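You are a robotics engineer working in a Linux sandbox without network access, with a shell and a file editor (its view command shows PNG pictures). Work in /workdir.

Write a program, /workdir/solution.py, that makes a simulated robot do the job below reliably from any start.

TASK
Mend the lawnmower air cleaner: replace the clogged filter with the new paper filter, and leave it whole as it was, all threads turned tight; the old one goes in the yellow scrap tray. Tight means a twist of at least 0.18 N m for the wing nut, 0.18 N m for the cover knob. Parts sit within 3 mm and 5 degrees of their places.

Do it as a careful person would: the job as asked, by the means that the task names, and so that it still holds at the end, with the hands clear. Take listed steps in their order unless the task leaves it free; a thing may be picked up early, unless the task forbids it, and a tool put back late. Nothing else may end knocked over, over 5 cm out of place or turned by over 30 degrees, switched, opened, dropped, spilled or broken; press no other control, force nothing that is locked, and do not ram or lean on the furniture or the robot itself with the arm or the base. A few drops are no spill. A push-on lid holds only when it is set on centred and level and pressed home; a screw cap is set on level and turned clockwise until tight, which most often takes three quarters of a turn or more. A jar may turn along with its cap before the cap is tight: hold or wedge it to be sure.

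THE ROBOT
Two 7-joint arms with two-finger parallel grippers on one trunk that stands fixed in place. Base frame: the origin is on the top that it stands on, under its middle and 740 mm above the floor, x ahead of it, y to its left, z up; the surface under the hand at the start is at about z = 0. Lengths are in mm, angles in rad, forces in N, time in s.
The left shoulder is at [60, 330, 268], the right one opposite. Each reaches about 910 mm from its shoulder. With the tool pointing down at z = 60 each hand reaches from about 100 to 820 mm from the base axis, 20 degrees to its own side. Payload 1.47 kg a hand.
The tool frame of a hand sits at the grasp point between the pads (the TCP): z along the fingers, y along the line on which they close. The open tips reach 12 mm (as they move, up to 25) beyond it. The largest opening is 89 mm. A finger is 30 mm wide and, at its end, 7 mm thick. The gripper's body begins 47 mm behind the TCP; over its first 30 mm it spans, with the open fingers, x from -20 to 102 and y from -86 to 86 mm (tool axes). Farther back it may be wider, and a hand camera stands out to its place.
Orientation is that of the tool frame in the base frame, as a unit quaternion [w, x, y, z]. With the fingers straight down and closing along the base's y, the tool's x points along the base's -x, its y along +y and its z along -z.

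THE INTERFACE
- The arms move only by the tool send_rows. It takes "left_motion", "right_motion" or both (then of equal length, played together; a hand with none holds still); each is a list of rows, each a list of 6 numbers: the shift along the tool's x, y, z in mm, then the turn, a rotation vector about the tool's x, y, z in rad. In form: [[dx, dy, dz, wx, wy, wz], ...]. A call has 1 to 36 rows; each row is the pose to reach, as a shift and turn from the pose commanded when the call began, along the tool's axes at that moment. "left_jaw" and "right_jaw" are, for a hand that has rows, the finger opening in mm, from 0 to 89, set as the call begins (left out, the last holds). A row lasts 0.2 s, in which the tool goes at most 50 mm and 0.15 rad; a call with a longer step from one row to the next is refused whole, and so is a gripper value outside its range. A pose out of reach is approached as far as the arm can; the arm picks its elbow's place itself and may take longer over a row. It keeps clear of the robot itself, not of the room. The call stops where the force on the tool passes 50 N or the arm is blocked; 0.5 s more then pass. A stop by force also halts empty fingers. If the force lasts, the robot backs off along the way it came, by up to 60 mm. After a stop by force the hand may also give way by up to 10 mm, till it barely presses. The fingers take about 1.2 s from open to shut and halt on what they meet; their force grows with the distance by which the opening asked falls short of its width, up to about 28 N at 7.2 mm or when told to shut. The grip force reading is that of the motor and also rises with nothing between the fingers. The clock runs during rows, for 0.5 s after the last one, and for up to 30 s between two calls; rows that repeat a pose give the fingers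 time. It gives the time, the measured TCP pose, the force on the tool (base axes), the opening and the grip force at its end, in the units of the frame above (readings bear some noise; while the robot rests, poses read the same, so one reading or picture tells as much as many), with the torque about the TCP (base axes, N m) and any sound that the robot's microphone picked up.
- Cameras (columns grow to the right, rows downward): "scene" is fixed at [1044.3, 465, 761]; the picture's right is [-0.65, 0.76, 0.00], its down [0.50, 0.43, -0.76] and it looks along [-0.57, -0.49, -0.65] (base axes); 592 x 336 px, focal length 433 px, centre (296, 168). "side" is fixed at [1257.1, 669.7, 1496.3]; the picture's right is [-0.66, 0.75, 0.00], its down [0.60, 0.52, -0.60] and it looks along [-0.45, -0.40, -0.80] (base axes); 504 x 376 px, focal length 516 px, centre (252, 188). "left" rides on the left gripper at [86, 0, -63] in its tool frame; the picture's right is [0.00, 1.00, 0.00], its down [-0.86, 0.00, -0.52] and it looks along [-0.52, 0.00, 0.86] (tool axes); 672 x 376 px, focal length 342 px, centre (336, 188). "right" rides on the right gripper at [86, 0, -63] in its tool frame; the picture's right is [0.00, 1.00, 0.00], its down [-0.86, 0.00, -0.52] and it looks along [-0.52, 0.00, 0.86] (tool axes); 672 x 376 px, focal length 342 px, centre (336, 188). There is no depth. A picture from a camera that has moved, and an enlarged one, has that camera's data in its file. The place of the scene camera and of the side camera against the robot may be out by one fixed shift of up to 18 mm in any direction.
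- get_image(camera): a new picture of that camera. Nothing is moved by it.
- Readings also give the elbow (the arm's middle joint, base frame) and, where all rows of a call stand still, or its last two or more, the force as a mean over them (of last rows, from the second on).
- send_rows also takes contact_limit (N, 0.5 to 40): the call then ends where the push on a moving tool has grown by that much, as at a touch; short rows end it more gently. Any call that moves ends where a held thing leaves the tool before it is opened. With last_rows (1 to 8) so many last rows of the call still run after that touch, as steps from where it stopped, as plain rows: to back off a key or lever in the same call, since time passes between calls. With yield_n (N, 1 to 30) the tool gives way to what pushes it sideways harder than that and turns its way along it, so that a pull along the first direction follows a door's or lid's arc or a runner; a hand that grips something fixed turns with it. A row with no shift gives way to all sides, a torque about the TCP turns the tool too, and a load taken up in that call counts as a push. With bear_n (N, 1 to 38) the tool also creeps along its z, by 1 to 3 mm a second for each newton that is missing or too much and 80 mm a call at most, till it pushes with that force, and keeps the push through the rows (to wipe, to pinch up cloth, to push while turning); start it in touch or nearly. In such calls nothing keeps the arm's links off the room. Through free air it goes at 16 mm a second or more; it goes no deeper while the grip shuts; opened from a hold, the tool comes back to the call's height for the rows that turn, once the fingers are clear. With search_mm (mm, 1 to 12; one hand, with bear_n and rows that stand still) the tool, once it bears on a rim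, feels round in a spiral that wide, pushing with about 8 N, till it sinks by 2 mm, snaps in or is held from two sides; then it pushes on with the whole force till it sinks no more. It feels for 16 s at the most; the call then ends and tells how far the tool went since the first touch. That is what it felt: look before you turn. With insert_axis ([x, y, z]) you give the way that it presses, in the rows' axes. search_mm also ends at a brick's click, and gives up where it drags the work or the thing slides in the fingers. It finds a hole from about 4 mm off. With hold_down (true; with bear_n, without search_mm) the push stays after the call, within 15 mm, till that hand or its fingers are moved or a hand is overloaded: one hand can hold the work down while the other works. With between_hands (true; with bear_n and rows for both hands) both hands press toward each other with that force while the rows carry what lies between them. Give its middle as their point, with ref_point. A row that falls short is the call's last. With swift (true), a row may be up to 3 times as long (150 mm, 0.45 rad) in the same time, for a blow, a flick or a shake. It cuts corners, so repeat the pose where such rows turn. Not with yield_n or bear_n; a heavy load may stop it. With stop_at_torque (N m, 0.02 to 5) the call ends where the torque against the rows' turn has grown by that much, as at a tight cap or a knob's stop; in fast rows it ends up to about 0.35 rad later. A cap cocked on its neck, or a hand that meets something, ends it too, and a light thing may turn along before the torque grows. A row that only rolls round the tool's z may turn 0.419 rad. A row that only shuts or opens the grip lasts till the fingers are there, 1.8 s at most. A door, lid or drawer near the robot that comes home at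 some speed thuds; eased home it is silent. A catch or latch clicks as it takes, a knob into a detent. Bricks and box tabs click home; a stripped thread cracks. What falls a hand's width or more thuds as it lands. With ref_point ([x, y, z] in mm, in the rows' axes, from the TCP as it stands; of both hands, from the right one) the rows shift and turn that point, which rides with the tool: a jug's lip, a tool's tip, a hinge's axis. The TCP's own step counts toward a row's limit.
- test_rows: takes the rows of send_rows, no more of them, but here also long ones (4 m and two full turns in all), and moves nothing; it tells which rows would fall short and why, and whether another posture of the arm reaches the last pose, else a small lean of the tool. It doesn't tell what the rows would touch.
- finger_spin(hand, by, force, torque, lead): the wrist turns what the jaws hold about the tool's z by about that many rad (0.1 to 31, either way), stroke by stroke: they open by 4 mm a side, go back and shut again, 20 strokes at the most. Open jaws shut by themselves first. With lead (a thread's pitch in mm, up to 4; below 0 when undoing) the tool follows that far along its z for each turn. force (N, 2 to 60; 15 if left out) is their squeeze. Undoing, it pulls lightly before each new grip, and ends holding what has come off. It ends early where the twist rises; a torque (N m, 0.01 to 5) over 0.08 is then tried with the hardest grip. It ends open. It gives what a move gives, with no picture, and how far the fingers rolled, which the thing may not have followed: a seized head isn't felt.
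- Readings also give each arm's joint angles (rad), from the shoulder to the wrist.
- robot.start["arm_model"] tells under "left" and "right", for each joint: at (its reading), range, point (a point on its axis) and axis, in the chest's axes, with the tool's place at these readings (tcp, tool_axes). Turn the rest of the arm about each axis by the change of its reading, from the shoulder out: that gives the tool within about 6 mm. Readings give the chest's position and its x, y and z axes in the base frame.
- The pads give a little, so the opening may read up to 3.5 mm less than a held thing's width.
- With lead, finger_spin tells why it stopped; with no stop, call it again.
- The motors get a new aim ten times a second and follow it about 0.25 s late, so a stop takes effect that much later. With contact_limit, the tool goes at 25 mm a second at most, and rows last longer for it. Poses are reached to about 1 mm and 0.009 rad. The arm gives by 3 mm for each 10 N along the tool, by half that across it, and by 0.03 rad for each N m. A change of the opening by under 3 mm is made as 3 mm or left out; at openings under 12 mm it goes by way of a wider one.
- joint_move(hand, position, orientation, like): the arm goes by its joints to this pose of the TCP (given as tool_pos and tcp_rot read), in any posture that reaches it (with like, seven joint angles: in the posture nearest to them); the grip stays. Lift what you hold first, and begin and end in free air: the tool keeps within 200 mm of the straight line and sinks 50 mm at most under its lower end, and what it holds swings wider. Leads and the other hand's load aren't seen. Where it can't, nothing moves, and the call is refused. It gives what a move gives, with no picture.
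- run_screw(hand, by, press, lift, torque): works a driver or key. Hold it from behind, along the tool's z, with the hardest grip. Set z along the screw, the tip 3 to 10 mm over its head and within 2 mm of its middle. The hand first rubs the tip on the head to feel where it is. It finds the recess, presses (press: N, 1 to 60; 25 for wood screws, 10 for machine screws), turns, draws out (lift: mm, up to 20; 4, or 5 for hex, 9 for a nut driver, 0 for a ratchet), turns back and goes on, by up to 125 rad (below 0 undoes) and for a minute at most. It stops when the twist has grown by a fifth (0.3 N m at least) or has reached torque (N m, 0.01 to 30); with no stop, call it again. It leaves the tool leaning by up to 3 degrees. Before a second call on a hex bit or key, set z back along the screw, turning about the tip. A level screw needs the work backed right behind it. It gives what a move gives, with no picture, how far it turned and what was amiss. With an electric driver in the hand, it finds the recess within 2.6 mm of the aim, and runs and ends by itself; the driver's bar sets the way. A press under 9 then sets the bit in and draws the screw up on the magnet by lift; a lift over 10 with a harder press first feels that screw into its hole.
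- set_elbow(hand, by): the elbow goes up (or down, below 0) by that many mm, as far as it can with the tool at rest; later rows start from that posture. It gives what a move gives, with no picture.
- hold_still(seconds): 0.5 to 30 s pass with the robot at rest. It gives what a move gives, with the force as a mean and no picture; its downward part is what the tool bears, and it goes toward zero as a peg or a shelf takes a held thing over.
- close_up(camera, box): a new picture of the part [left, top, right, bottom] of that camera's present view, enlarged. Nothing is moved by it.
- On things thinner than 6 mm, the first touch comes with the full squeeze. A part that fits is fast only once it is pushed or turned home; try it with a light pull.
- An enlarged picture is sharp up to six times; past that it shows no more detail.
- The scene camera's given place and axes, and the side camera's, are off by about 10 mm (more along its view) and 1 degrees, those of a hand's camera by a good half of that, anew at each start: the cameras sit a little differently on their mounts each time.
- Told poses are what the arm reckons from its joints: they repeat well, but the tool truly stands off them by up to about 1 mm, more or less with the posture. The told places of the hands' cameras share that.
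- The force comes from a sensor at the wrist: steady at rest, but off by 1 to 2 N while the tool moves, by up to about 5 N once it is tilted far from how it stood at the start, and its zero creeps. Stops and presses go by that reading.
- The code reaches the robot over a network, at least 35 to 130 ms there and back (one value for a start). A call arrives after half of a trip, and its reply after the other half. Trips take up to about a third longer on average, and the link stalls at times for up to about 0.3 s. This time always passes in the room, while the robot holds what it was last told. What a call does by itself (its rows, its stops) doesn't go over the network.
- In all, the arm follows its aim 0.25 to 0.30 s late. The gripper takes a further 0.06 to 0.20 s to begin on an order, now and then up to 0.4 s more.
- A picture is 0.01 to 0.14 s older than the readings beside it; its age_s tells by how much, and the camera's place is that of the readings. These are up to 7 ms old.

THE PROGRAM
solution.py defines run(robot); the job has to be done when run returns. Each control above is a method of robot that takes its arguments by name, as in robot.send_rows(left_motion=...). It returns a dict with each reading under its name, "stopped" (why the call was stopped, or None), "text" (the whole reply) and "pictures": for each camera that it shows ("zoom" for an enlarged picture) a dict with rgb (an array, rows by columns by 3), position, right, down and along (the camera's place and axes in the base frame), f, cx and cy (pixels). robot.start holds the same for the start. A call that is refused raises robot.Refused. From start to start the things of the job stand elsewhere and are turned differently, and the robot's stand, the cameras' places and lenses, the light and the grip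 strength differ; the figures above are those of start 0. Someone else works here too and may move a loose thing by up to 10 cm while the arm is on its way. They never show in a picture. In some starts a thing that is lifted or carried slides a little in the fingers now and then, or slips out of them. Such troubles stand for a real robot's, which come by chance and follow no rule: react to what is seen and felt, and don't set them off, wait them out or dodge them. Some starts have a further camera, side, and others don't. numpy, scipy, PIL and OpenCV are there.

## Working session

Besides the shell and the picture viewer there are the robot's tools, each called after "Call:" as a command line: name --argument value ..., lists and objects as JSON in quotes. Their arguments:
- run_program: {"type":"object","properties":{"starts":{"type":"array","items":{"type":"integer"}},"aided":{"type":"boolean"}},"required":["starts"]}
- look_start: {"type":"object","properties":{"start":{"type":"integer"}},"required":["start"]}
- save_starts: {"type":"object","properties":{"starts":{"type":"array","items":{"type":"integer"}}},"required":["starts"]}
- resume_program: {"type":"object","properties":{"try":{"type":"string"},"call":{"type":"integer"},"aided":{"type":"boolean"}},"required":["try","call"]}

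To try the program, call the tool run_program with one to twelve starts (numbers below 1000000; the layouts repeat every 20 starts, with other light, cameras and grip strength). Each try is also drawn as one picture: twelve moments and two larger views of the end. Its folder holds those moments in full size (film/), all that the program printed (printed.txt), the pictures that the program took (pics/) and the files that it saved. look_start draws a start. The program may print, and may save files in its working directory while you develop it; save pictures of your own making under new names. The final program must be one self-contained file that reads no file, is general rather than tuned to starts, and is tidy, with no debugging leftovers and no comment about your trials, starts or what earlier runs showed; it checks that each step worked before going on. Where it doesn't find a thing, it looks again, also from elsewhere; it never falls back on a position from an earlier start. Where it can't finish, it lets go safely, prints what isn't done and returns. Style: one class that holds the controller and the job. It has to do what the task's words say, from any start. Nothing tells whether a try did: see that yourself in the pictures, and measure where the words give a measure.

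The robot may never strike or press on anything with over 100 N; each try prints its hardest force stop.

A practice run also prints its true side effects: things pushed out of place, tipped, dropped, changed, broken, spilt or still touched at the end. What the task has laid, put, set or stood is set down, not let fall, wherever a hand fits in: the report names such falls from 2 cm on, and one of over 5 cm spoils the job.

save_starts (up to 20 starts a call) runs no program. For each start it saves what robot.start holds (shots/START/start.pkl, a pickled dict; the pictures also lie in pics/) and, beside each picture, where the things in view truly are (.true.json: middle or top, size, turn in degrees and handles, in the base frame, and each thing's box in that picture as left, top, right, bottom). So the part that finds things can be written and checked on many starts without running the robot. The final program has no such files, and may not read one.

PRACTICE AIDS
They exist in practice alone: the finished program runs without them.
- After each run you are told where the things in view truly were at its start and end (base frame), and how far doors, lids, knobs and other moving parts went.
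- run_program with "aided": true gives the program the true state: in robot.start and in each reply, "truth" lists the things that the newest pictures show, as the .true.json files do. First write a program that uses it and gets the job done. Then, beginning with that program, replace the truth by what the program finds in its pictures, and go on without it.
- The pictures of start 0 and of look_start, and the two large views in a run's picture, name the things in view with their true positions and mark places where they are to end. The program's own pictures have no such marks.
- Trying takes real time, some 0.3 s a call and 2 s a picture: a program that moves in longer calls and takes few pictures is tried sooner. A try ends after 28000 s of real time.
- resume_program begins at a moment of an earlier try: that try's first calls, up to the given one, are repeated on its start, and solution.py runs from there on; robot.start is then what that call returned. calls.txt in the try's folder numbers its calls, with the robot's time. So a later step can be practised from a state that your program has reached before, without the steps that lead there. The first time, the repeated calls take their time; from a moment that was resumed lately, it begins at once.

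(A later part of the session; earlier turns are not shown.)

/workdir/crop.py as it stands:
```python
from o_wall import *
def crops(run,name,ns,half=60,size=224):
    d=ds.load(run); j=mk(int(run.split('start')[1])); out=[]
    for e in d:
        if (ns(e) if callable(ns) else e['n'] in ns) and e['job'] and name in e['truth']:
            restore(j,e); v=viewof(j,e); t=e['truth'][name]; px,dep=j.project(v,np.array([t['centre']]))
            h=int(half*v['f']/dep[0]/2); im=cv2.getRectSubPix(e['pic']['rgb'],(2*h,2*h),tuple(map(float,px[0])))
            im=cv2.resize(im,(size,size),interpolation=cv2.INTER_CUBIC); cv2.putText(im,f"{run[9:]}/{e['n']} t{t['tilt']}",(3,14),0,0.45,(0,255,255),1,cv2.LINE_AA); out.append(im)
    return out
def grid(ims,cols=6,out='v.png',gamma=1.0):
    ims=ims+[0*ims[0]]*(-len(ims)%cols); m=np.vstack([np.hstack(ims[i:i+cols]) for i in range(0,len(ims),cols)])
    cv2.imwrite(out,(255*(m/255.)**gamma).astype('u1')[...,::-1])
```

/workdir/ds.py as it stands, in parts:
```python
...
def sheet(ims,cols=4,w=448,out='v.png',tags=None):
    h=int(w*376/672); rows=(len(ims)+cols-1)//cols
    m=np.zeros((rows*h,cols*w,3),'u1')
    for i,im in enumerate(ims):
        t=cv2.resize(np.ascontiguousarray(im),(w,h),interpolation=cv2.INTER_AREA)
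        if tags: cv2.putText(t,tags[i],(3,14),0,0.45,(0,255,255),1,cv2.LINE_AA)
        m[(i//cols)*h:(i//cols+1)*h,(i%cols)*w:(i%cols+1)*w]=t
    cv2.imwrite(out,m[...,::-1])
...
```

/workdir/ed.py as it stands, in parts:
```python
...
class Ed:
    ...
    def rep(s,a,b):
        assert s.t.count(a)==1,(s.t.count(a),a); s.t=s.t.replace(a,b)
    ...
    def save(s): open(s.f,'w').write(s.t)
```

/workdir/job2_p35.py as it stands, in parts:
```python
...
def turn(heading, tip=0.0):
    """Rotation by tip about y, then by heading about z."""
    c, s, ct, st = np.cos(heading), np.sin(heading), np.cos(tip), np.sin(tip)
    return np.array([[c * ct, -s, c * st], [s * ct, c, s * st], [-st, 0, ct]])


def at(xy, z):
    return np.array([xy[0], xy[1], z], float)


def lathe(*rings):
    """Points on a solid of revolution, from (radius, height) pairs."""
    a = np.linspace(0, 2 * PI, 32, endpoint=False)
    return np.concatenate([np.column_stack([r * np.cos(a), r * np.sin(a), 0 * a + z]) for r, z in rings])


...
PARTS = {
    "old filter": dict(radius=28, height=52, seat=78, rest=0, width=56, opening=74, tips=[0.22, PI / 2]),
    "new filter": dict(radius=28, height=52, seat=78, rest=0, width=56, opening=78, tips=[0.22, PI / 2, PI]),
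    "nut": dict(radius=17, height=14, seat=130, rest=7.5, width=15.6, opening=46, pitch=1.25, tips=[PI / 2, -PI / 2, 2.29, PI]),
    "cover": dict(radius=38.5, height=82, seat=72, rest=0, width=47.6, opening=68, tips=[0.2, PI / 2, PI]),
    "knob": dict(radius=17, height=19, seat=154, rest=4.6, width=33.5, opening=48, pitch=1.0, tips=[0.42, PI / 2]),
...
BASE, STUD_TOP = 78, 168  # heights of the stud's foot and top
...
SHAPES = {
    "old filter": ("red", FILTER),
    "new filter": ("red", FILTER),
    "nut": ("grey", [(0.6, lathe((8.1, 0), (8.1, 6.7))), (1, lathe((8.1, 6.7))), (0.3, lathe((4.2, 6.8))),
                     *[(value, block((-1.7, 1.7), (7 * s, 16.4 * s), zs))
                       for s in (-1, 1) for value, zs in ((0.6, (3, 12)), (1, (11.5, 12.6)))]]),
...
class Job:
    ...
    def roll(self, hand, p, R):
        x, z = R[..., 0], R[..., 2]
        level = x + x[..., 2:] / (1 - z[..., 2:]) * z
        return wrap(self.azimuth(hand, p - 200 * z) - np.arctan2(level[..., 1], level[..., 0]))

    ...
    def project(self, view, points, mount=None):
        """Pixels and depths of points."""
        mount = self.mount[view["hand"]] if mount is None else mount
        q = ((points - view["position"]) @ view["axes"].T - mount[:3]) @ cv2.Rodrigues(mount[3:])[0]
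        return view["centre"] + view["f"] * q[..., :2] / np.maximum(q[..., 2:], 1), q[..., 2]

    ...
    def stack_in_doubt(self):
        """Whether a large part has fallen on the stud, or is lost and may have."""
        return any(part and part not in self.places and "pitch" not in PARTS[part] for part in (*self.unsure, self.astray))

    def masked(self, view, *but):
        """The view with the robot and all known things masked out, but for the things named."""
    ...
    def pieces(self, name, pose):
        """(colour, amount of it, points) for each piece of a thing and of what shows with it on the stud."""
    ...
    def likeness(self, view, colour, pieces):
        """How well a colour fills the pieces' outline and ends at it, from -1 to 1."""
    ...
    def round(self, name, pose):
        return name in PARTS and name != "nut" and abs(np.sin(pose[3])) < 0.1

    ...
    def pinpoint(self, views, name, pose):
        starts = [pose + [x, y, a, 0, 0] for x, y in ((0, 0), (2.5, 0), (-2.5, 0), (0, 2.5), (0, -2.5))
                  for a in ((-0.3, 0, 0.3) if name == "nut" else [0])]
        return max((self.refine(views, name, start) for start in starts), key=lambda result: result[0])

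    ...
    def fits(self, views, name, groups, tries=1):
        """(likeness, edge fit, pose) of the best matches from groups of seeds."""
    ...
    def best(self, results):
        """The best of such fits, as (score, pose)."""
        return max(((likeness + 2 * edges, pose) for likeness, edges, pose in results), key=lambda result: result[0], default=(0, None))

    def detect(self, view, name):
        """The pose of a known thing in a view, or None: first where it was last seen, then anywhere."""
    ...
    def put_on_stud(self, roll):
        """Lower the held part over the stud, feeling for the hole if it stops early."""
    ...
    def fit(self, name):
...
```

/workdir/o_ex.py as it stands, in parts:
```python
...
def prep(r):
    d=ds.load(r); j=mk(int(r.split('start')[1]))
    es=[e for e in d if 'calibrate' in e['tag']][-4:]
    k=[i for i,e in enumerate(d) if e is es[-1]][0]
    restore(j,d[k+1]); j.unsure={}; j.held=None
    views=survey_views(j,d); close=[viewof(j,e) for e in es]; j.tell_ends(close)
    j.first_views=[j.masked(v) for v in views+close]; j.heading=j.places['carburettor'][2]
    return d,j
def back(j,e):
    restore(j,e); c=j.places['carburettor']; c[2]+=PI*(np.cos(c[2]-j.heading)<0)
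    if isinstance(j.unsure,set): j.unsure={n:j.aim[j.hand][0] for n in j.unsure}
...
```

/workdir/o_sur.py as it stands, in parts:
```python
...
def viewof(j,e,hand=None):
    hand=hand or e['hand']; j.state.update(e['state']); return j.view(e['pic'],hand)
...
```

```bash
cd /workdir && cat o_sur.py | head -30; cat > t_cb.py <<'E'
from o_ex import *
cases=[('058_start306',200),('058_start306',207),('060_start111',145),('060_start310',146),('060_start328',163),('064_start408',159),('064_start411',146),('058_start300',177),('064_start403',None)]
ims=[]
for r,n in cases:
    d,j=prep(r)
    e=[e for e in d if (e['n']==n if n else 'put_on_stud' in e['tag'] and e['held']=='new filter')][0]
    back(j,e); v=viewof(j,e); m=j.masked(v,'carburettor')
    t=e['truth']['carburettor']; tp=j.places['carburettor'].copy(); last=tp.copy(); tp[:2]=t['centre'][:2]
    p=j.detect(v,'carburettor')
    print(r,n,'last-truth',np.round(last[:2]-tp[:2],1),'found',None if p is None else np.round(p[:2]-tp[:2],1))
    im=(255*(e['pic']['rgb']/255.)**0.7*(0.55+0.45*m['seen'][...,None])).astype('u1').copy()
    for pose,c in ((last,(0,255,0)),(p,(255,0,255))):
        if pose is None: continue
        for _,_,pts in j.pieces('carburettor',pose):
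            px,dep=j.project(v,pts); cv2.polylines(im,[cv2.convexHull(np.clip(px,-3000,3000).astype(np.int32))],True,c,1)
    ims.append(im)
ds.sheet(ims,3,560,tags=[f'{r} {n}' for r,n in cases])
E
python t_cb.py
```

```text
import sys,time,pickle,numpy as np,cv2,ds
import job2 as J
from job2 import *
NAMES={'knob':'cover knob','cover':'air filter cover','nut':'wing nut','old filter':'clogged filter','new filter':'paper filter','carburettor':'mower carburettor','tray':'yellow scrap tray','leaflet':'leaflet'}
class Fake:
    Refused=KeyError
    def __init__(s,start): s.start=start
def mk(n):
    st=pickle.load(open(f'shots/{n%20}/start.pkl','rb')); return Job(Fake(st))
def viewof(j,e,hand=None):
    hand=hand or e['hand']; j.state.update(e['state']); return j.view(e['pic'],hand)
if __name__=='__main__':
  ims=[]
  for run in sys.argv[1:]:
    d=ds.load(run); j=mk(int(run.split('start')[1])); t0=time.time()
    views=[]
    for e in d:
        if e['tag'] in('start left','start right'): views.append(viewof(j,e,e['tag'][6:]))
        elif e['tag']=='picture' and e['n']<5: views.append(viewof(j,e))
    tr=d[8]['truth']
    def note(name,res):
        t=tr.get({'carburettor':'carb'}.get(name,name))
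        if t and res: print('  ',name,round(res[0][0],2),np.round(res[0][2][:2]-np.array(t.get('centre',t.get('top')))[:2]),round(np.degrees(res[0][2][2])),t['yaw'])
    j.note=note
    print(run,len(views),j.place_all(views),round(time.time()-t0,1))
    j.wood=sum(j.from_above(j.masked(v),'wood',0,BENCH) for v in views)
    im=np.clip(128+j.wood*60,0,255).astype('u1'); im=cv2.resize(cv2.cvtColor(im,cv2.COLOR_GRAY2BGR),None,fx=4,fy=4,interpolation=0)
    px=lambda p:(int((p[1]+805)*.4),int((p[0]+155)*.4))
    for c in j.columns(): cv2.circle(im,px(c),int(c[2]*.4),(255,0,0),1)
    for c,sp in j.free_spots('cover',['right']): cv2.circle(im,px(sp),15,(0,200,0),2)
058_start306 200 last-truth [-1.  -1.1] found None
058_start306 207 last-truth [-1.  -0.9] found [-0.6 -0.7]
060_start111 145 last-truth [-0.8  0.2] found [-0.2 -0.7]
060_start310 146 last-truth [ 0.3 -1. ] found [ 1.  -1.3]
060_start328 163 last-truth [-0.   0.5] found [-5.4  1.9]
064_start408 159 last-truth [-0.5  0.4] found [-3.6  0.7]
064_start411 146 last-truth [0.8 0.8] found [-1.4 -8.4]
058_start300 177 last-truth [0.9 0.1] found [ 2.3 -0.8]
064_start403 None last-truth [ 1.1 -0.4] found [ 1.1 -0.1]
```

View /workdir/v.png

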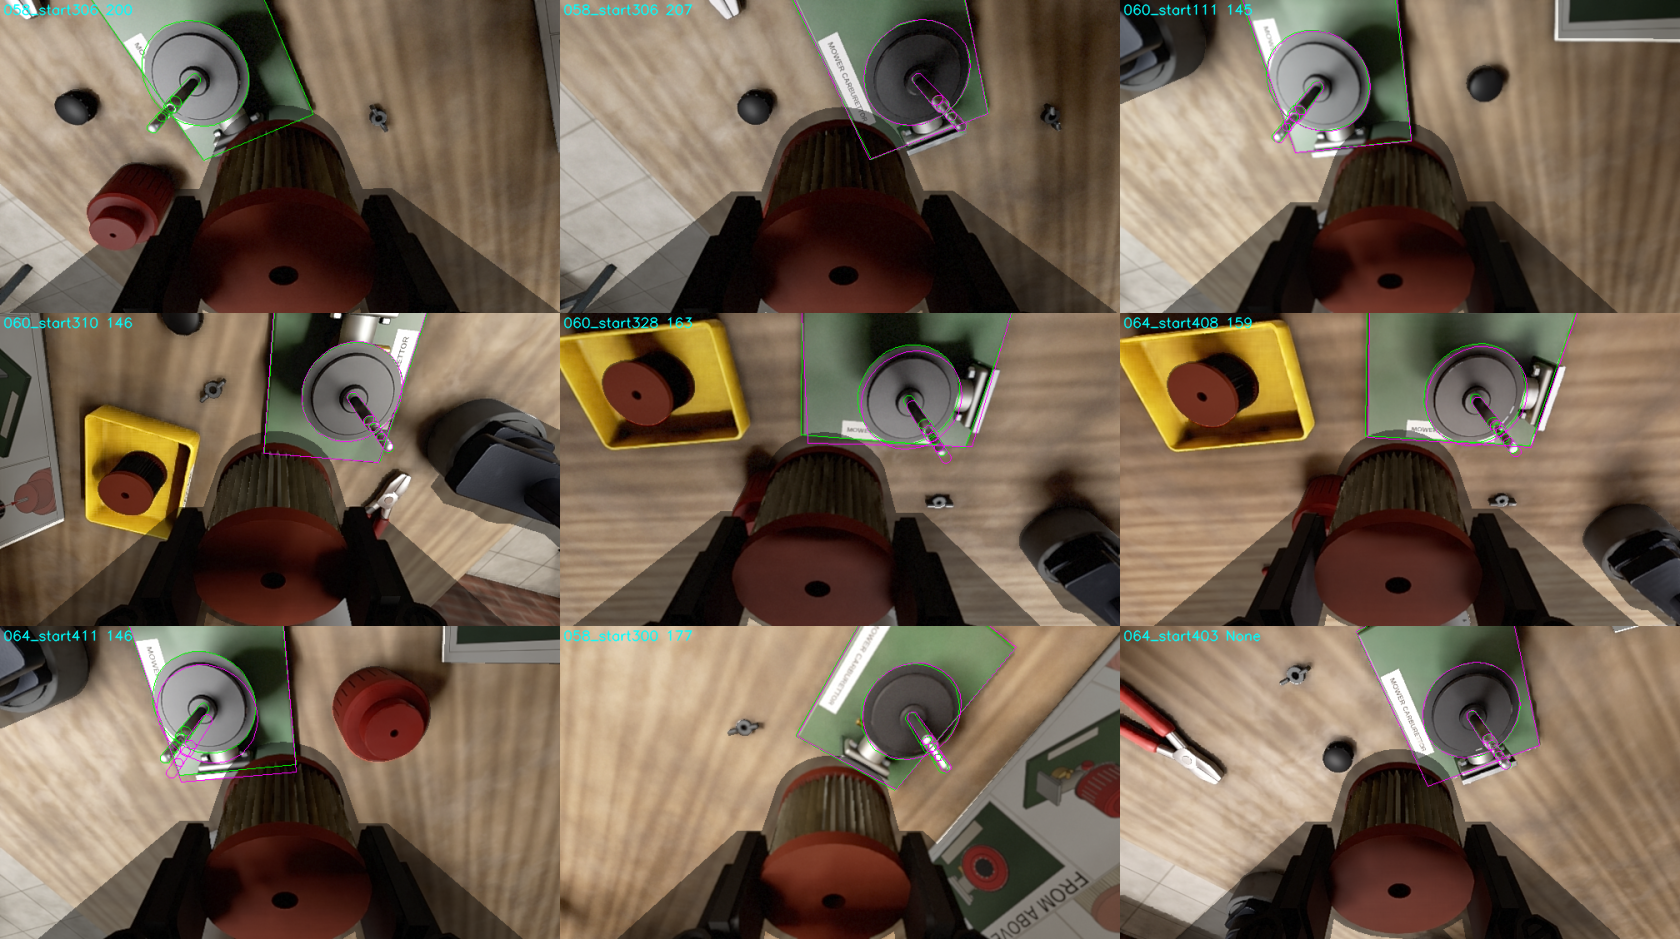

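```bash
cd /workdir && cat > t_cb2.py <<'E'
from o_ex import *
import collections,multiprocessing as mp
def keepfits(self, views, name, groups, tries=1): pass
def variant(j,v,kind):
    J.SHAPES['carburettor'][1][1]=({'a':0,'b':0,'c':0.6,'d':0.6,'e':1.0}[kind],J.SHAPES['carburettor'][1][1][1])
    got=[]
    j.note=lambda n,x: got.append(x)
    views=[j.masked(v,'carburettor')]; last=j.places['carburettor']
    p=j.detect(v,'carburettor')
    res=[f for g in got for f in g]
    if kind in 'bde':
        e,q=j.pinpoint(views,'carburettor',last)
        colours=['green']+['red']*(bool(j.stack) and not j.stack_in_doubt())
        l=sum(j.likeness(views[0],c,j.pieces('carburettor',q)) for c in colours)/len(colours)
        res.append((l,e,q))
    res=[f for f in res if f[0]>0.2 and f[1]>0.17]
    return max(res,key=lambda f:f[0]+2*f[1]) if res else None
def one(r):
    d,j=prep(r); out=[]
    for e in d:
        if e['job'] and 'view_carburettor' in e['tag'] and 'carburettor' in e['now'] and not e['job']['unsure']:
            if e['job']['stack'] and hash(e['n'])%3: continue
            back(j,e); v=viewof(j,e); t=np.array(e['truth']['carburettor']['centre'][:2]); row={}
            for k in 'abde':
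                f=variant(j,v,k); row[k]=(np.nan,0,0) if f is None else (np.linalg.norm(f[2][:2]-t),f[0],f[1])
            out.append((r,e['n'],(len(j.stack),bool(j.held)),np.linalg.norm(j.places['carburettor'][:2]-t),row))
    return out
if __name__=='__main__':
    runs=[r[5:] for r in sorted(glob.glob('runs/058_*')+glob.glob('runs/060_*')+glob.glob('runs/064_*'))]
    with mp.Pool(2) as P: res=[x for o in P.map(one,runs,1) for x in o]
    pickle.dump(res,open('cb2.pkl','wb'))
    by=collections.defaultdict(list)
    for x in res: by[x[2]].append(x)
    for key,xs in sorted(by.items()):
        print(key,len(xs),'moved',sum(x[3]>4 for x in xs))
        for k in 'abde':
            a=np.array([x[4][k] for x in xs]); ok=~np.isnan(a[:,0])
            print('   ',k,'none',(~ok).sum(),'err',np.percentile(a[ok,0],[50,90,100]).round(1),'like',np.percentile(a[ok,1],[0,50]).round(2),'edge',np.percentile(a[ok,2],[0,50]).round(2))
E
OMP_NUM_THREADS=1 OPENBLAS_NUM_THREADS=1 timeout 570 python t_cb2.py
```

```text
multiprocessing.pool.RemoteTraceback: 
"""
Traceback (most recent call last):
  File "/workdir/t_cb2.py", line 19, in one
    d,j=prep(r); out=[]
        ~~~~^^^
  File "/workdir/o_ex.py", line 6, in prep
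    k=[i for i,e in enumerate(d) if e is es[-1]][0]
                                         ~~^^^^
IndexError: list index out of range
"""

The above exception was the direct cause of the following exception:

Traceback (most recent call last):
  File "/workdir/t_cb2.py", line 30, in <module>
    with mp.Pool(2) as P: res=[x for o in P.map(one,runs,1) for x in o]
                                          ~~~~~^^^^^^^^^^^^
IndexError: list index out of range
```

```bash
cd /workdir && sed -i "s|glob.glob('runs/064_\*'))\]|glob.glob('runs/064_*')) if r!='runs/058_start305']|" t_cb2.py && OMP_NUM_THREADS=1 OPENBLAS_NUM_THREADS=1 timeout 570 python t_cb2.py
```

```text
(0, True) 37 moved 0
    a none 2 err [0.9 2.4 8.5] like [0.21 0.34] edge [0.18 0.28]
    b none 1 err [0.9 1.7 3.7] like [0.21 0.34] edge [0.18 0.28]
    d none 3 err [1.1 2.4 3.6] like [0.2  0.27] edge [0.18 0.28]
    e none 0 err [1.  1.8 3.7] like [0.3 0.4] edge [0.18 0.28]
(1, False) 27 moved 0
    a none 0 err [1.1 1.5 1.8] like [0.53 0.57] edge [0.27 0.31]
    b none 0 err [1.1 1.5 1.8] like [0.53 0.57] edge [0.27 0.31]
    d none 0 err [1.1 1.5 1.8] like [0.54 0.57] edge [0.27 0.31]
    e none 0 err [1.1 1.5 1.8] like [0.58 0.61] edge [0.27 0.31]
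(1, True) 10 moved 0
    a none 0 err [1.  1.6 1.9] like [0.55 0.59] edge [0.27 0.31]
    b none 0 err [1.  1.6 1.9] like [0.55 0.59] edge [0.27 0.31]
    d none 0 err [1.  1.6 1.9] like [0.56 0.6 ] edge [0.27 0.3 ]
    e none 0 err [1.  1.6 1.9] like [0.61 0.65] edge [0.27 0.31]
(2, False) 20 moved 0
    a none 0 err [1.  1.2 2.6] like [0.5  0.55] edge [0.26 0.3 ]
    b none 0 err [1.  1.2 2.6] like [0.5  0.55] edge [0.26 0.3 ]
    d none 0 err [1.  1.2 2.7] like [0.51 0.55] edge [0.26 0.3 ]
    e none 0 err [1.  1.2 2.6] like [0.54 0.59] edge [0.26 0.3 ]
(2, True) 12 moved 0
    a none 0 err [1.1 1.4 1.5] like [0.44 0.47] edge [0.25 0.28]
    b none 0 err [1.1 1.4 1.5] like [0.44 0.46] edge [0.25 0.28]
    d none 0 err [1.1 1.3 1.5] like [0.46 0.48] edge [0.25 0.28]
    e none 0 err [1.1 1.4 1.5] like [0.48 0.52] edge [0.25 0.28]
(3, False) 141 moved 88
    a none 104 err [1.2 8.5 8.8] like [0.51 0.67] edge [0.17 0.28]
    b none 104 err [1.2 8.5 8.8] like [0.51 0.67] edge [0.17 0.28]
    d none 104 err [1.2 8.5 8.8] like [0.5  0.67] edge [0.17 0.28]
    e none 104 err [1.2 8.5 8.8] like [0.49 0.67] edge [0.17 0.28]
(3, True) 16 moved 0
    a none 0 err [1.1 2.  2.3] like [0.48 0.63] edge [0.22 0.26]
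    b none 0 err [1.1 2.  2.3] like [0.48 0.63] edge [0.22 0.26]
    d none 0 err [1.2 2.  2.2] like [0.49 0.64] edge [0.23 0.26]
    e none 0 err [1.2 2.  2.3] like [0.5  0.64] edge [0.22 0.26]
(4, False) 14 moved 0
    a none 0 err [1.  1.3 2.8] like [0.56 0.61] edge [0.24 0.3 ]
    b none 0 err [1.  1.3 2.8] like [0.56 0.61] edge [0.24 0.3 ]
    d none 0 err [1.  1.3 2.7] like [0.56 0.61] edge [0.24 0.3 ]
    e none 0 err [1.  1.3 2.7] like [0.56 0.62] edge [0.24 0.3 ]
```

```bash
cd /workdir && sed -i "s|'e':1.0}|'e':1.0,'f':1.0}|; s|for k in 'abde'|for k in 'ef'|g; s|if e\['job'\]\['stack'\] and hash(e\['n'\])%3: continue|if e['job']['stack']: continue|" t_cb2.py && cat >> t_cb2.py <<'E'
    for x in res:
        if x[4]['f'][0]>2 or x[4]['e'][0]>2: print(x[0],x[1],round(x[3],1),{k:np.round(v,2) for k,v in x[4].items()})
E
OMP_NUM_THREADS=1 OPENBLAS_NUM_THREADS=1 timeout 570 python t_cb2.py
```

```text
(0, True) 37 moved 0
    e none 0 err [1.  1.8 3.7] like [0.3 0.4] edge [0.18 0.28]
    f none 2 err [1.  2.4 4.1] like [0.31 0.41] edge [0.18 0.28]
058_start300 177 0.9 {'e': array([2.43, 0.4 , 0.23]), 'f': array([2.43, 0.4 , 0.23])}
058_start306 207 1.3 {'e': array([0.9 , 0.3 , 0.25]), 'f': array([4.08, 0.32, 0.19])}
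060_start322 166 2.0 {'e': array([2.3 , 0.53, 0.25]), 'f': array([2.3 , 0.53, 0.25])}
060_start328 163 0.5 {'e': array([0.67, 0.44, 0.29]), 'f': array([3.31, 0.46, 0.25])}
064_start408 159 0.6 {'e': array([3.66, 0.43, 0.3 ]), 'f': array([3.66, 0.43, 0.3 ])}
```

```bash
cd /workdir && cat ed.py && cat > p36.py <<'E'
from ed import Ed
e=Ed()
e.rep('''(0, lathe((41, 70), (41, 76)))]),''','''(1, lathe((41, 70), (41, 76)))]),''')
e.rep('''    def match(self, views, name, seeds, tries):
        """The (likeness, pose) pairs reached from the most promising seeds, best first."""
        colours = [SHAPES[name][0]] + ["red"] * (name == "carburettor" and bool(self.stack) and not self.stack_in_doubt())

        def cost(pose):
            pieces = self.pieces(name, pose)
            return -sum(self.likeness(view, colour, pieces) for view in views for colour in colours) / len(colours)
''','''    def total_likeness(self, views, name, pose):
        colours = [SHAPES[name][0]] + ["red"] * (name == "carburettor" and bool(self.stack) and not self.stack_in_doubt())
        pieces = self.pieces(name, pose)
        return sum(self.likeness(view, colour, pieces) for view in views for colour in colours) / len(colours)

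    def match(self, views, name, seeds, tries):
        """The (likeness, pose) pairs reached from the most promising seeds, best first."""

        def cost(pose):
            return -self.total_likeness(views, name, pose)
''')
e.rep('''        for groups in (there, anywhere):
            results = [fit for fit in self.fits(views, name, groups, 2) if fit[0] > least[0] and fit[1] > least[1]]
            if results:
                return self.best(results)[1]
        return None
''','''
        def good(fits):
            return [fit for fit in fits if fit[0] > least[0] and fit[1] > least[1]]

        results = good(self.fits(views, name, there, 2)) or good(self.fits(views, name, anywhere, 2))
        if name == "carburettor":  # where its plate runs out of the picture, the edges tell more than the colour
            results += good([(self.total_likeness(views, name, last), *self.pinpoint(views, name, last))])
        return self.best(results)[1]
''')
e.rep('''        seat = np.array([*self.places["carburettor"][:2], 0, 0, PARTS[name]["seat"]])
''','''        seat = np.array([*self.places["carburettor"][:3], 0, PARTS[name]["seat"]])
''')
e.rep('''        self.put_on_stud(-2.2 if "pitch" in part else 0.0)
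''','''        stud = self.places["carburettor"]
        as_it_was = self.roll(self.hand, at(stud, STUD_TOP), turn(stud[2]) @ self.grip[1].T)
        self.put_on_stud(-2.2 if "pitch" in part else as_it_was if name == "cover" and abs(as_it_was) < 1.2 else 0.0)
''')
e.save()
E
python p36.py && sed -i "s|for k in 'ef'|for k in 'f'|g; s|if x\[4\]\['f'\]\[0\]>2 or x\[4\]\['e'\]\[0\]>2|if not x[4]['f'][0]<2|" t_cb2.py && python - <<'E'
s=open('t_cb2.py').read()
a=s.index('def variant'); b=s.index('def one')
s=s[:a]+'''def variant(j,v,kind):
    p=j.detect(v,'carburettor'); return None if p is None else (0,0,p)
'''+s[b:]
open('t_cb2.py','w').write(s)
E
OMP_NUM_THREADS=1 OPENBLAS_NUM_THREADS=1 timeout 570 python t_cb2.py; grep -h "remove/fetch/pick/slide" runs/064*/trace.txt | grep -o " q \[[^]]*\]" | head -30
```

```text
import re
class Ed:
    def __init__(s,f='job2.py'): s.f=f; s.t=open(f).read()
    def rep(s,a,b):
        assert s.t.count(a)==1,(s.t.count(a),a); s.t=s.t.replace(a,b)
    def meth(s,name,body):
        m=re.search(r'    def '+name+r'\(.*?(?=\n\n    def |\n\n    # ----|\n\n\ndef )',s.t,re.S); assert m,name
        s.t=s.t[:m.start()]+body.strip('\n')+s.t[m.end():]
    def save(s): open(s.f,'w').write(s.t)
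(0, True) 37 moved 0
    f none 0 err [1.  1.8 3.7] like [0. 0.] edge [0. 0.]
058_start300 177 0.9 {'f': array([2.43, 0.  , 0.  ])}
060_start322 166 2.0 {'f': array([2.3, 0. , 0. ])}
064_start408 159 0.6 {'f': array([3.66, 0.  , 0.  ])}
 q [ 1.   1.4 -0.4]
 q [-0.1  0.9  0. ]
 q [ 0.3  1.1 -0.2]
 q [-0.3  1.   0.2]
 q [ 0.   0.9 -0. ]
 q [ 0.   0.1 -1. ]
 q [0.4 0.5 0.5]
 q [ 1.   1.4 -0.5]
 q [-0.   1.1  0.1]
 q [-0.   0.9 -0. ]
 q [ 0.   0.9 -0.1]
 q [ 0.   0.9 -0.1]
 q [ 0.1  0.9 -0. ]
 q [ 0.2  1.  -0.1]
```

```bash
cd /workdir && python - <<'E'
from ed import Ed
e=Ed()
e.rep('1.0 - np.sign(roll) if trial % 2 else roll','1.0 - np.sign(round(roll)) if trial % 2 else roll')
e.save()
E
cp job2.py job2_p36.py; cat job2.py dbg2.py > solution.py; python -c "import ast;ast.parse(open('solution.py').read())"
```

```text
(no output)
```

Call:
run_program --starts '[412,413,414,415,416,417,418,419]' --aided true

```text
start 412: the program ran to its end; ended at 807 s after 413 calls; force stops 0; side effects: none; picture: runs/065_start412/film.png
truly, at the start (base frame, mm): mower carburettor middle [228.0, 14.0, 84.0], turned -164.0 degrees; paper filter middle [248.0, -196.0, 26.0], turned -171.0 degrees; air filter cover middle [228.0, 14.0, 113.0], turned -164.0 degrees; cover knob middle [228.0, 14.0, 163.0], turned -164.0 degrees; yellow scrap tray top [515.0, 150.0, 4.0], turned -135.0 degrees; yellow scrap tray middle [515.0, 150.0, 18.0], turned -135.0 degrees; leaflet middle [627.0, -33.0, 133.0], turned -130.0 degrees; pliers middle [282.0, 355.0, 8.0], turned -137.0 degrees
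truly, at the end (base frame, mm): mower carburettor middle [228.0, 14.0, 84.0], turned -164.0 degrees; paper filter middle [228.0, 15.0, 104.0], turned 173.0 degrees; air filter cover middle [228.0, 14.0, 113.0], turned -166.0 degrees; cover knob middle [228.0, 14.0, 164.0], turned -165.0 degrees; clogged filter middle [515.0, 150.0, 30.0], turned -105.0 degrees; yellow scrap tray top [515.0, 150.0, 4.0], turned -135.0 degrees; yellow scrap tray middle [515.0, 150.0, 18.0], turned -135.0 degrees; leaflet middle [627.0, -33.0, 133.0], turned -130.0 degrees
   MOVED cover [ 331. -120.   41.] -> [ 357. -199.   41.] 0 call 164 fetch/pick/hop/travel
   SLID knob [ 1.  0. 16.] [-24.  51. 198.] w 0.0 call 269 557.1 view_carburettor/look_at_stud/hop/travel
  at call 269 fit/put_on_stud/view_carburettor/look_at_stud/hop/travel Trouble: the knob slipped out of the fingers.
   SLID knob [-1. -0. 15.] [-2.  0. 29.] w 48.0 call 309 616.2 fit/fetch/set_down/jaws
   SLID knob [ 8. -0. 18.] [-18.  -2.   3.] w 47.6 call 345 673.3 fit/fetch/set_down/jaws
The new filter is fitted, both threads are tight and the old filter is in the tray.
main right calls 413 sim 807.2 cpu 21

start 413: the program ran to its end; ended at 675 s after 284 calls; force stops 0; side effects: none; picture: runs/065_start413/film.png
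truly, at the start (base frame, mm): mower carburettor middle [188.0, -48.0, 84.0], turned -90.0 degrees; paper filter middle [191.0, -267.0, 26.0], turned 30.0 degrees; air filter cover middle [188.0, -48.0, 113.0], turned -90.0 degrees; cover knob middle [188.0, -48.0, 163.0], turned -90.0 degrees; yellow scrap tray top [208.0, 220.0, 4.0], turned -90.0 degrees; leaflet middle [453.0, 74.0, 133.0], turned -89.0 degrees; yellow scrap tray middle [208.0, 220.0, 18.0], turned -90.0 degrees
truly, at the end (base frame, mm): mower carburettor middle [188.0, -47.0, 84.0], turned -90.0 degrees; paper filter middle [188.0, -48.0, 104.0], turned -54.0 degrees; air filter cover middle [189.0, -47.0, 113.0], turned -91.0 degrees; cover knob middle [188.0, -47.0, 164.0], turned 82.0 degrees; clogged filter middle [219.0, 196.0, 30.0], turned 7.0 degrees; yellow scrap tray top [208.0, 220.0, 4.0], turned -90.0 degrees; leaflet middle [453.0, 74.0, 133.0], turned -89.0 degrees; yellow scrap tray middle [208.0, 220.0, 18.0], turned -90.0 degrees
The new filter is fitted, both threads are tight and the old filter is in the tray.
main left calls 284 sim 674.5 cpu 15

start 414: the program ran to its end; ended at 680 s after 293 calls; force stops 0; side effects: none; picture: runs/065_start414/film.png
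truly, at the start (base frame, mm): mower carburettor middle [198.0, 15.0, 84.0], turned -101.0 degrees; paper filter middle [169.0, -169.0, 26.0], turned -51.0 degrees; air filter cover middle [198.0, 15.0, 113.0], turned -101.0 degrees; cover knob middle [198.0, 15.0, 163.0], turned -101.0 degrees; yellow scrap tray top [258.0, 220.0, 4.0], turned -90.0 degrees; leaflet middle [504.0, 34.0, 133.0], turned -89.0 degrees; yellow scrap tray middle [258.0, 220.0, 18.0], turned -90.0 degrees
truly, at the end (base frame, mm): mower carburettor middle [197.0, 15.0, 84.0], turned -101.0 degrees; paper filter middle [197.0, 15.0, 104.0], turned -39.0 degrees; air filter cover middle [198.0, 15.0, 113.0], turned -103.0 degrees; cover knob middle [197.0, 15.0, 164.0], turned 92.0 degrees; yellow scrap tray top [258.0, 220.0, 4.0], turned -90.0 degrees; yellow scrap tray middle [258.0, 220.0, 18.0], turned -90.0 degrees; leaflet middle [504.0, 34.0, 133.0], turned -89.0 degrees; pliers middle [-52.0, 200.0, 8.0], turned -92.0 degrees
   SLID cover [ 0. -0. 47.] [ 0.  0. 49.] w 47.3 call 233 539.7 fit/put_on_stud/travel
   MOVED knob [ 310. -130.   10.] -> [ 360. -165.   10.] 0 call 241 fetch/pick/hop/travel
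The new filter is fitted, both threads are tight and the old filter is in the tray.
main left calls 293 sim 680.2 cpu 16

start 415: the program ran to its end; ended at 690 s after 315 calls; force stops 0; side effects: none; picture: runs/065_start415/film.png
truly, at the start (base frame, mm): mower carburettor middle [301.0, 45.0, 84.0], turned -149.0 degrees; paper filter middle [222.0, -199.0, 26.0], turned -179.0 degrees; air filter cover middle [301.0, 45.0, 113.0], turned -149.0 degrees; cover knob middle [301.0, 45.0, 163.0], turned -149.0 degrees; yellow scrap tray top [515.0, 150.0, 4.0], turned -135.0 degrees; leaflet middle [592.0, -81.0, 133.0], turned -140.0 degrees
truly, at the end (base frame, mm): mower carburettor middle [300.0, 45.0, 84.0], turned -149.0 degrees; paper filter middle [300.0, 45.0, 104.0], turned 159.0 degrees; air filter cover middle [300.0, 45.0, 113.0], turned -149.0 degrees; cover knob middle [300.0, 45.0, 164.0], turned 43.0 degrees; clogged filter middle [514.0, 150.0, 30.0], turned -83.0 degrees; yellow scrap tray top [515.0, 150.0, 4.0], turned -135.0 degrees; yellow scrap tray middle [515.0, 150.0, 18.0], turned -135.0 degrees; leaflet middle [592.0, -81.0, 133.0], turned -140.0 degrees; pliers middle [282.0, 355.0, 8.0], turned -137.0 degrees
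The new filter is fitted, both threads are tight and the old filter is in the tray.
main right calls 315 sim 690.4 cpu 15

start 416: the program ran to its end; ended at 653 s after 300 calls; force stops 0; side effects: none; picture: runs/065_start416/film.png
truly, at the start (base frame, mm): mower carburettor middle [207.0, 41.0, 84.0], turned -180.0 degrees; paper filter middle [260.0, -195.0, 26.0], turned -152.0 degrees; air filter cover middle [207.0, 41.0, 113.0], turned -180.0 degrees; cover knob middle [207.0, 41.0, 163.0], turned -180.0 degrees; yellow scrap tray top [515.0, 150.0, 4.0], turned -135.0 degrees; leaflet middle [564.0, -156.0, 133.0], turned -135.0 degrees; yellow scrap tray middle [515.0, 150.0, 18.0], turned -135.0 degrees
truly, at the end (base frame, mm): mower carburettor middle [207.0, 41.0, 84.0], turned 180.0 degrees; paper filter middle [208.0, 41.0, 104.0], turned 163.0 degrees; air filter cover middle [207.0, 41.0, 113.0], turned -179.0 degrees; cover knob middle [207.0, 41.0, 164.0], turned 15.0 degrees; clogged filter middle [515.0, 150.0, 30.0], turned -129.0 degrees; yellow scrap tray top [515.0, 150.0, 4.0], turned -135.0 degrees; yellow scrap tray middle [515.0, 150.0, 18.0], turned -135.0 degrees; pliers middle [282.0, 355.0, 8.0], turned -137.0 degrees
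The new filter is fitted, both threads are tight and the old filter is in the tray.
main right calls 300 sim 653.1 cpu 15

start 417: the program ran to its end; ended at 646 s after 284 calls; force stops 0; side effects: none; picture: runs/065_start417/film.png
truly, at the start (base frame, mm): mower carburettor middle [240.0, -51.0, 84.0], turned -101.0 degrees; paper filter middle [388.0, -162.0, 26.0], turned -119.0 degrees; air filter cover middle [240.0, -51.0, 113.0], turned -101.0 degrees; cover knob middle [240.0, -51.0, 163.0], turned -101.0 degrees; yellow scrap tray top [358.0, 170.0, 4.0], turned -90.0 degrees; leaflet middle [595.0, -64.0, 133.0], turned -93.0 degrees; yellow scrap tray middle [358.0, 170.0, 18.0], turned -90.0 degrees
truly, at the end (base frame, mm): mower carburettor middle [241.0, -50.0, 84.0], turned -101.0 degrees; paper filter middle [241.0, -51.0, 104.0], turned -138.0 degrees; air filter cover middle [242.0, -50.0, 113.0], turned -102.0 degrees; cover knob middle [241.0, -50.0, 164.0], turned 95.0 degrees; clogged filter middle [362.0, 171.0, 30.0], turned -50.0 degrees; yellow scrap tray top [358.0, 170.0, 4.0], turned -90.0 degrees; yellow scrap tray middle [358.0, 170.0, 18.0], turned -90.0 degrees; leaflet middle [595.0, -64.0, 133.0], turned -93.0 degrees; pliers middle [48.0, 150.0, 8.0], turned -92.0 degrees
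The new filter is fitted, both threads are tight and the old filter is in the tray.
main left calls 284 sim 645.6 cpu 15

start 418: the program ran to its end; ended at 855 s after 371 calls; force stops 0; side effects: none; picture: runs/065_start418/film.png
truly, at the start (base frame, mm): mower carburettor middle [218.0, -23.0, 84.0], turned -90.0 degrees; paper filter middle [267.0, -190.0, 26.0], turned 154.0 degrees; air filter cover middle [218.0, -23.0, 113.0], turned -90.0 degrees; cover knob middle [218.0, -23.0, 163.0], turned -90.0 degrees; yellow scrap tray top [358.0, 170.0, 4.0], turned -90.0 degrees; leaflet middle [554.0, 15.0, 133.0], turned -83.0 degrees; yellow scrap tray middle [358.0, 170.0, 18.0], turned -90.0 degrees
truly, at the end (base frame, mm): mower carburettor middle [219.0, -23.0, 84.0], turned -90.0 degrees; paper filter middle [219.0, -23.0, 104.0], turned 109.0 degrees; air filter cover middle [219.0, -22.0, 113.0], turned -77.0 degrees; cover knob middle [219.0, -23.0, 164.0], turned 98.0 degrees; clogged filter middle [360.0, 169.0, 30.0], turned -30.0 degrees; yellow scrap tray top [358.0, 170.0, 4.0], turned -90.0 degrees; yellow scrap tray middle [358.0, 170.0, 18.0], turned -90.0 degrees; pliers middle [48.0, 150.0, 8.0], turned -92.0 degrees; leaflet middle [554.0, 15.0, 133.0], turned -83.0 degrees
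   SLID old filter [-1. -1. 31.] [-1. -1. 34.] w 54.0 call 131 332.1 scrap/hop/travel
   SLID new filter [-1. -0. 27.] [  2. -31. 123.] w 16.0 call 145 354.0 view_carburettor/look_at_stud/hop/travel
  at call 145 fit/put_on_stud/view_carburettor/look_at_stud/hop/travel Trouble: the new filter slipped out of the fingers.
   SLID cover [-0. -0. 47.] [ -3. -39. 159.] w 9.2 call 236 549.7 view_carburettor/look_at_stud/hop/travel
  at call 236 fit/put_on_stud/view_carburettor/look_at_stud/hop/travel Trouble: the cover slipped out of the fingers.
   SLID cover [-1.  0. 47.] [ -3.  -2. 215.] w 19.6 call 260 592.6 view_carburettor/look_at_stud/hop/travel
  at call 260 fit/put_on_stud/view_carburettor/look_at_stud/hop/travel Trouble: the cover slipped out of the fingers.
   SLID cover [-1. -0. 48.] [-1. -1. 52.] w 47.2 call 283 638.7 view_carburettor/look_at_stud/hop/travel
   SLID cover [-1. -1. 52.] [ 0.  0. 57.] w 47.2 call 285 641.5 view_carburettor/look_at_stud/hop/travel
  at call 293 fit/put_on_stud Trouble: the cover did not go down onto its seat.
   SLID cover [-1.  0. 48.] [-1. -0. 51.] w 47.2 call 320 735.8 fit/put_on_stud/slide
The new filter is fitted, both threads are tight and the old filter is in the tray.
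main left calls 371 sim 855.2 cpu 29

start 419: the program ran to its end; ended at 659 s after 285 calls; force stops 0; side effects: none; picture: runs/065_start419/film.png
truly, at the start (base frame, mm): mower carburettor middle [260.0, 61.0, 84.0], turned -88.0 degrees; paper filter middle [203.0, -181.0, 26.0], turned -144.0 degrees; air filter cover middle [260.0, 61.0, 113.0], turned -88.0 degrees; cover knob middle [260.0, 61.0, 163.0], turned -88.0 degrees; yellow scrap tray top [515.0, 150.0, 4.0], turned -135.0 degrees; leaflet middle [574.0, -105.0, 133.0], turned -130.0 degrees; yellow scrap tray middle [515.0, 150.0, 18.0], turned -135.0 degrees; pliers middle [282.0, 355.0, 8.0], turned -137.0 degrees
truly, at the end (base frame, mm): mower carburettor middle [260.0, 61.0, 84.0], turned -88.0 degrees; paper filter middle [260.0, 61.0, 104.0], turned -119.0 degrees; air filter cover middle [260.0, 60.0, 113.0], turned -89.0 degrees; cover knob middle [260.0, 61.0, 164.0], turned 108.0 degrees; clogged filter middle [517.0, 146.0, 30.0], turned -65.0 degrees; yellow scrap tray top [515.0, 150.0, 4.0], turned -135.0 degrees; leaflet middle [574.0, -105.0, 133.0], turned -130.0 degrees; yellow scrap tray middle [515.0, 150.0, 18.0], turned -135.0 degrees; pliers middle [282.0, 355.0, 8.0], turned -137.0 degrees
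The new filter is fitted, both threads are tight and the old filter is in the tray.
main left calls 285 sim 658.9 cpu 17
```

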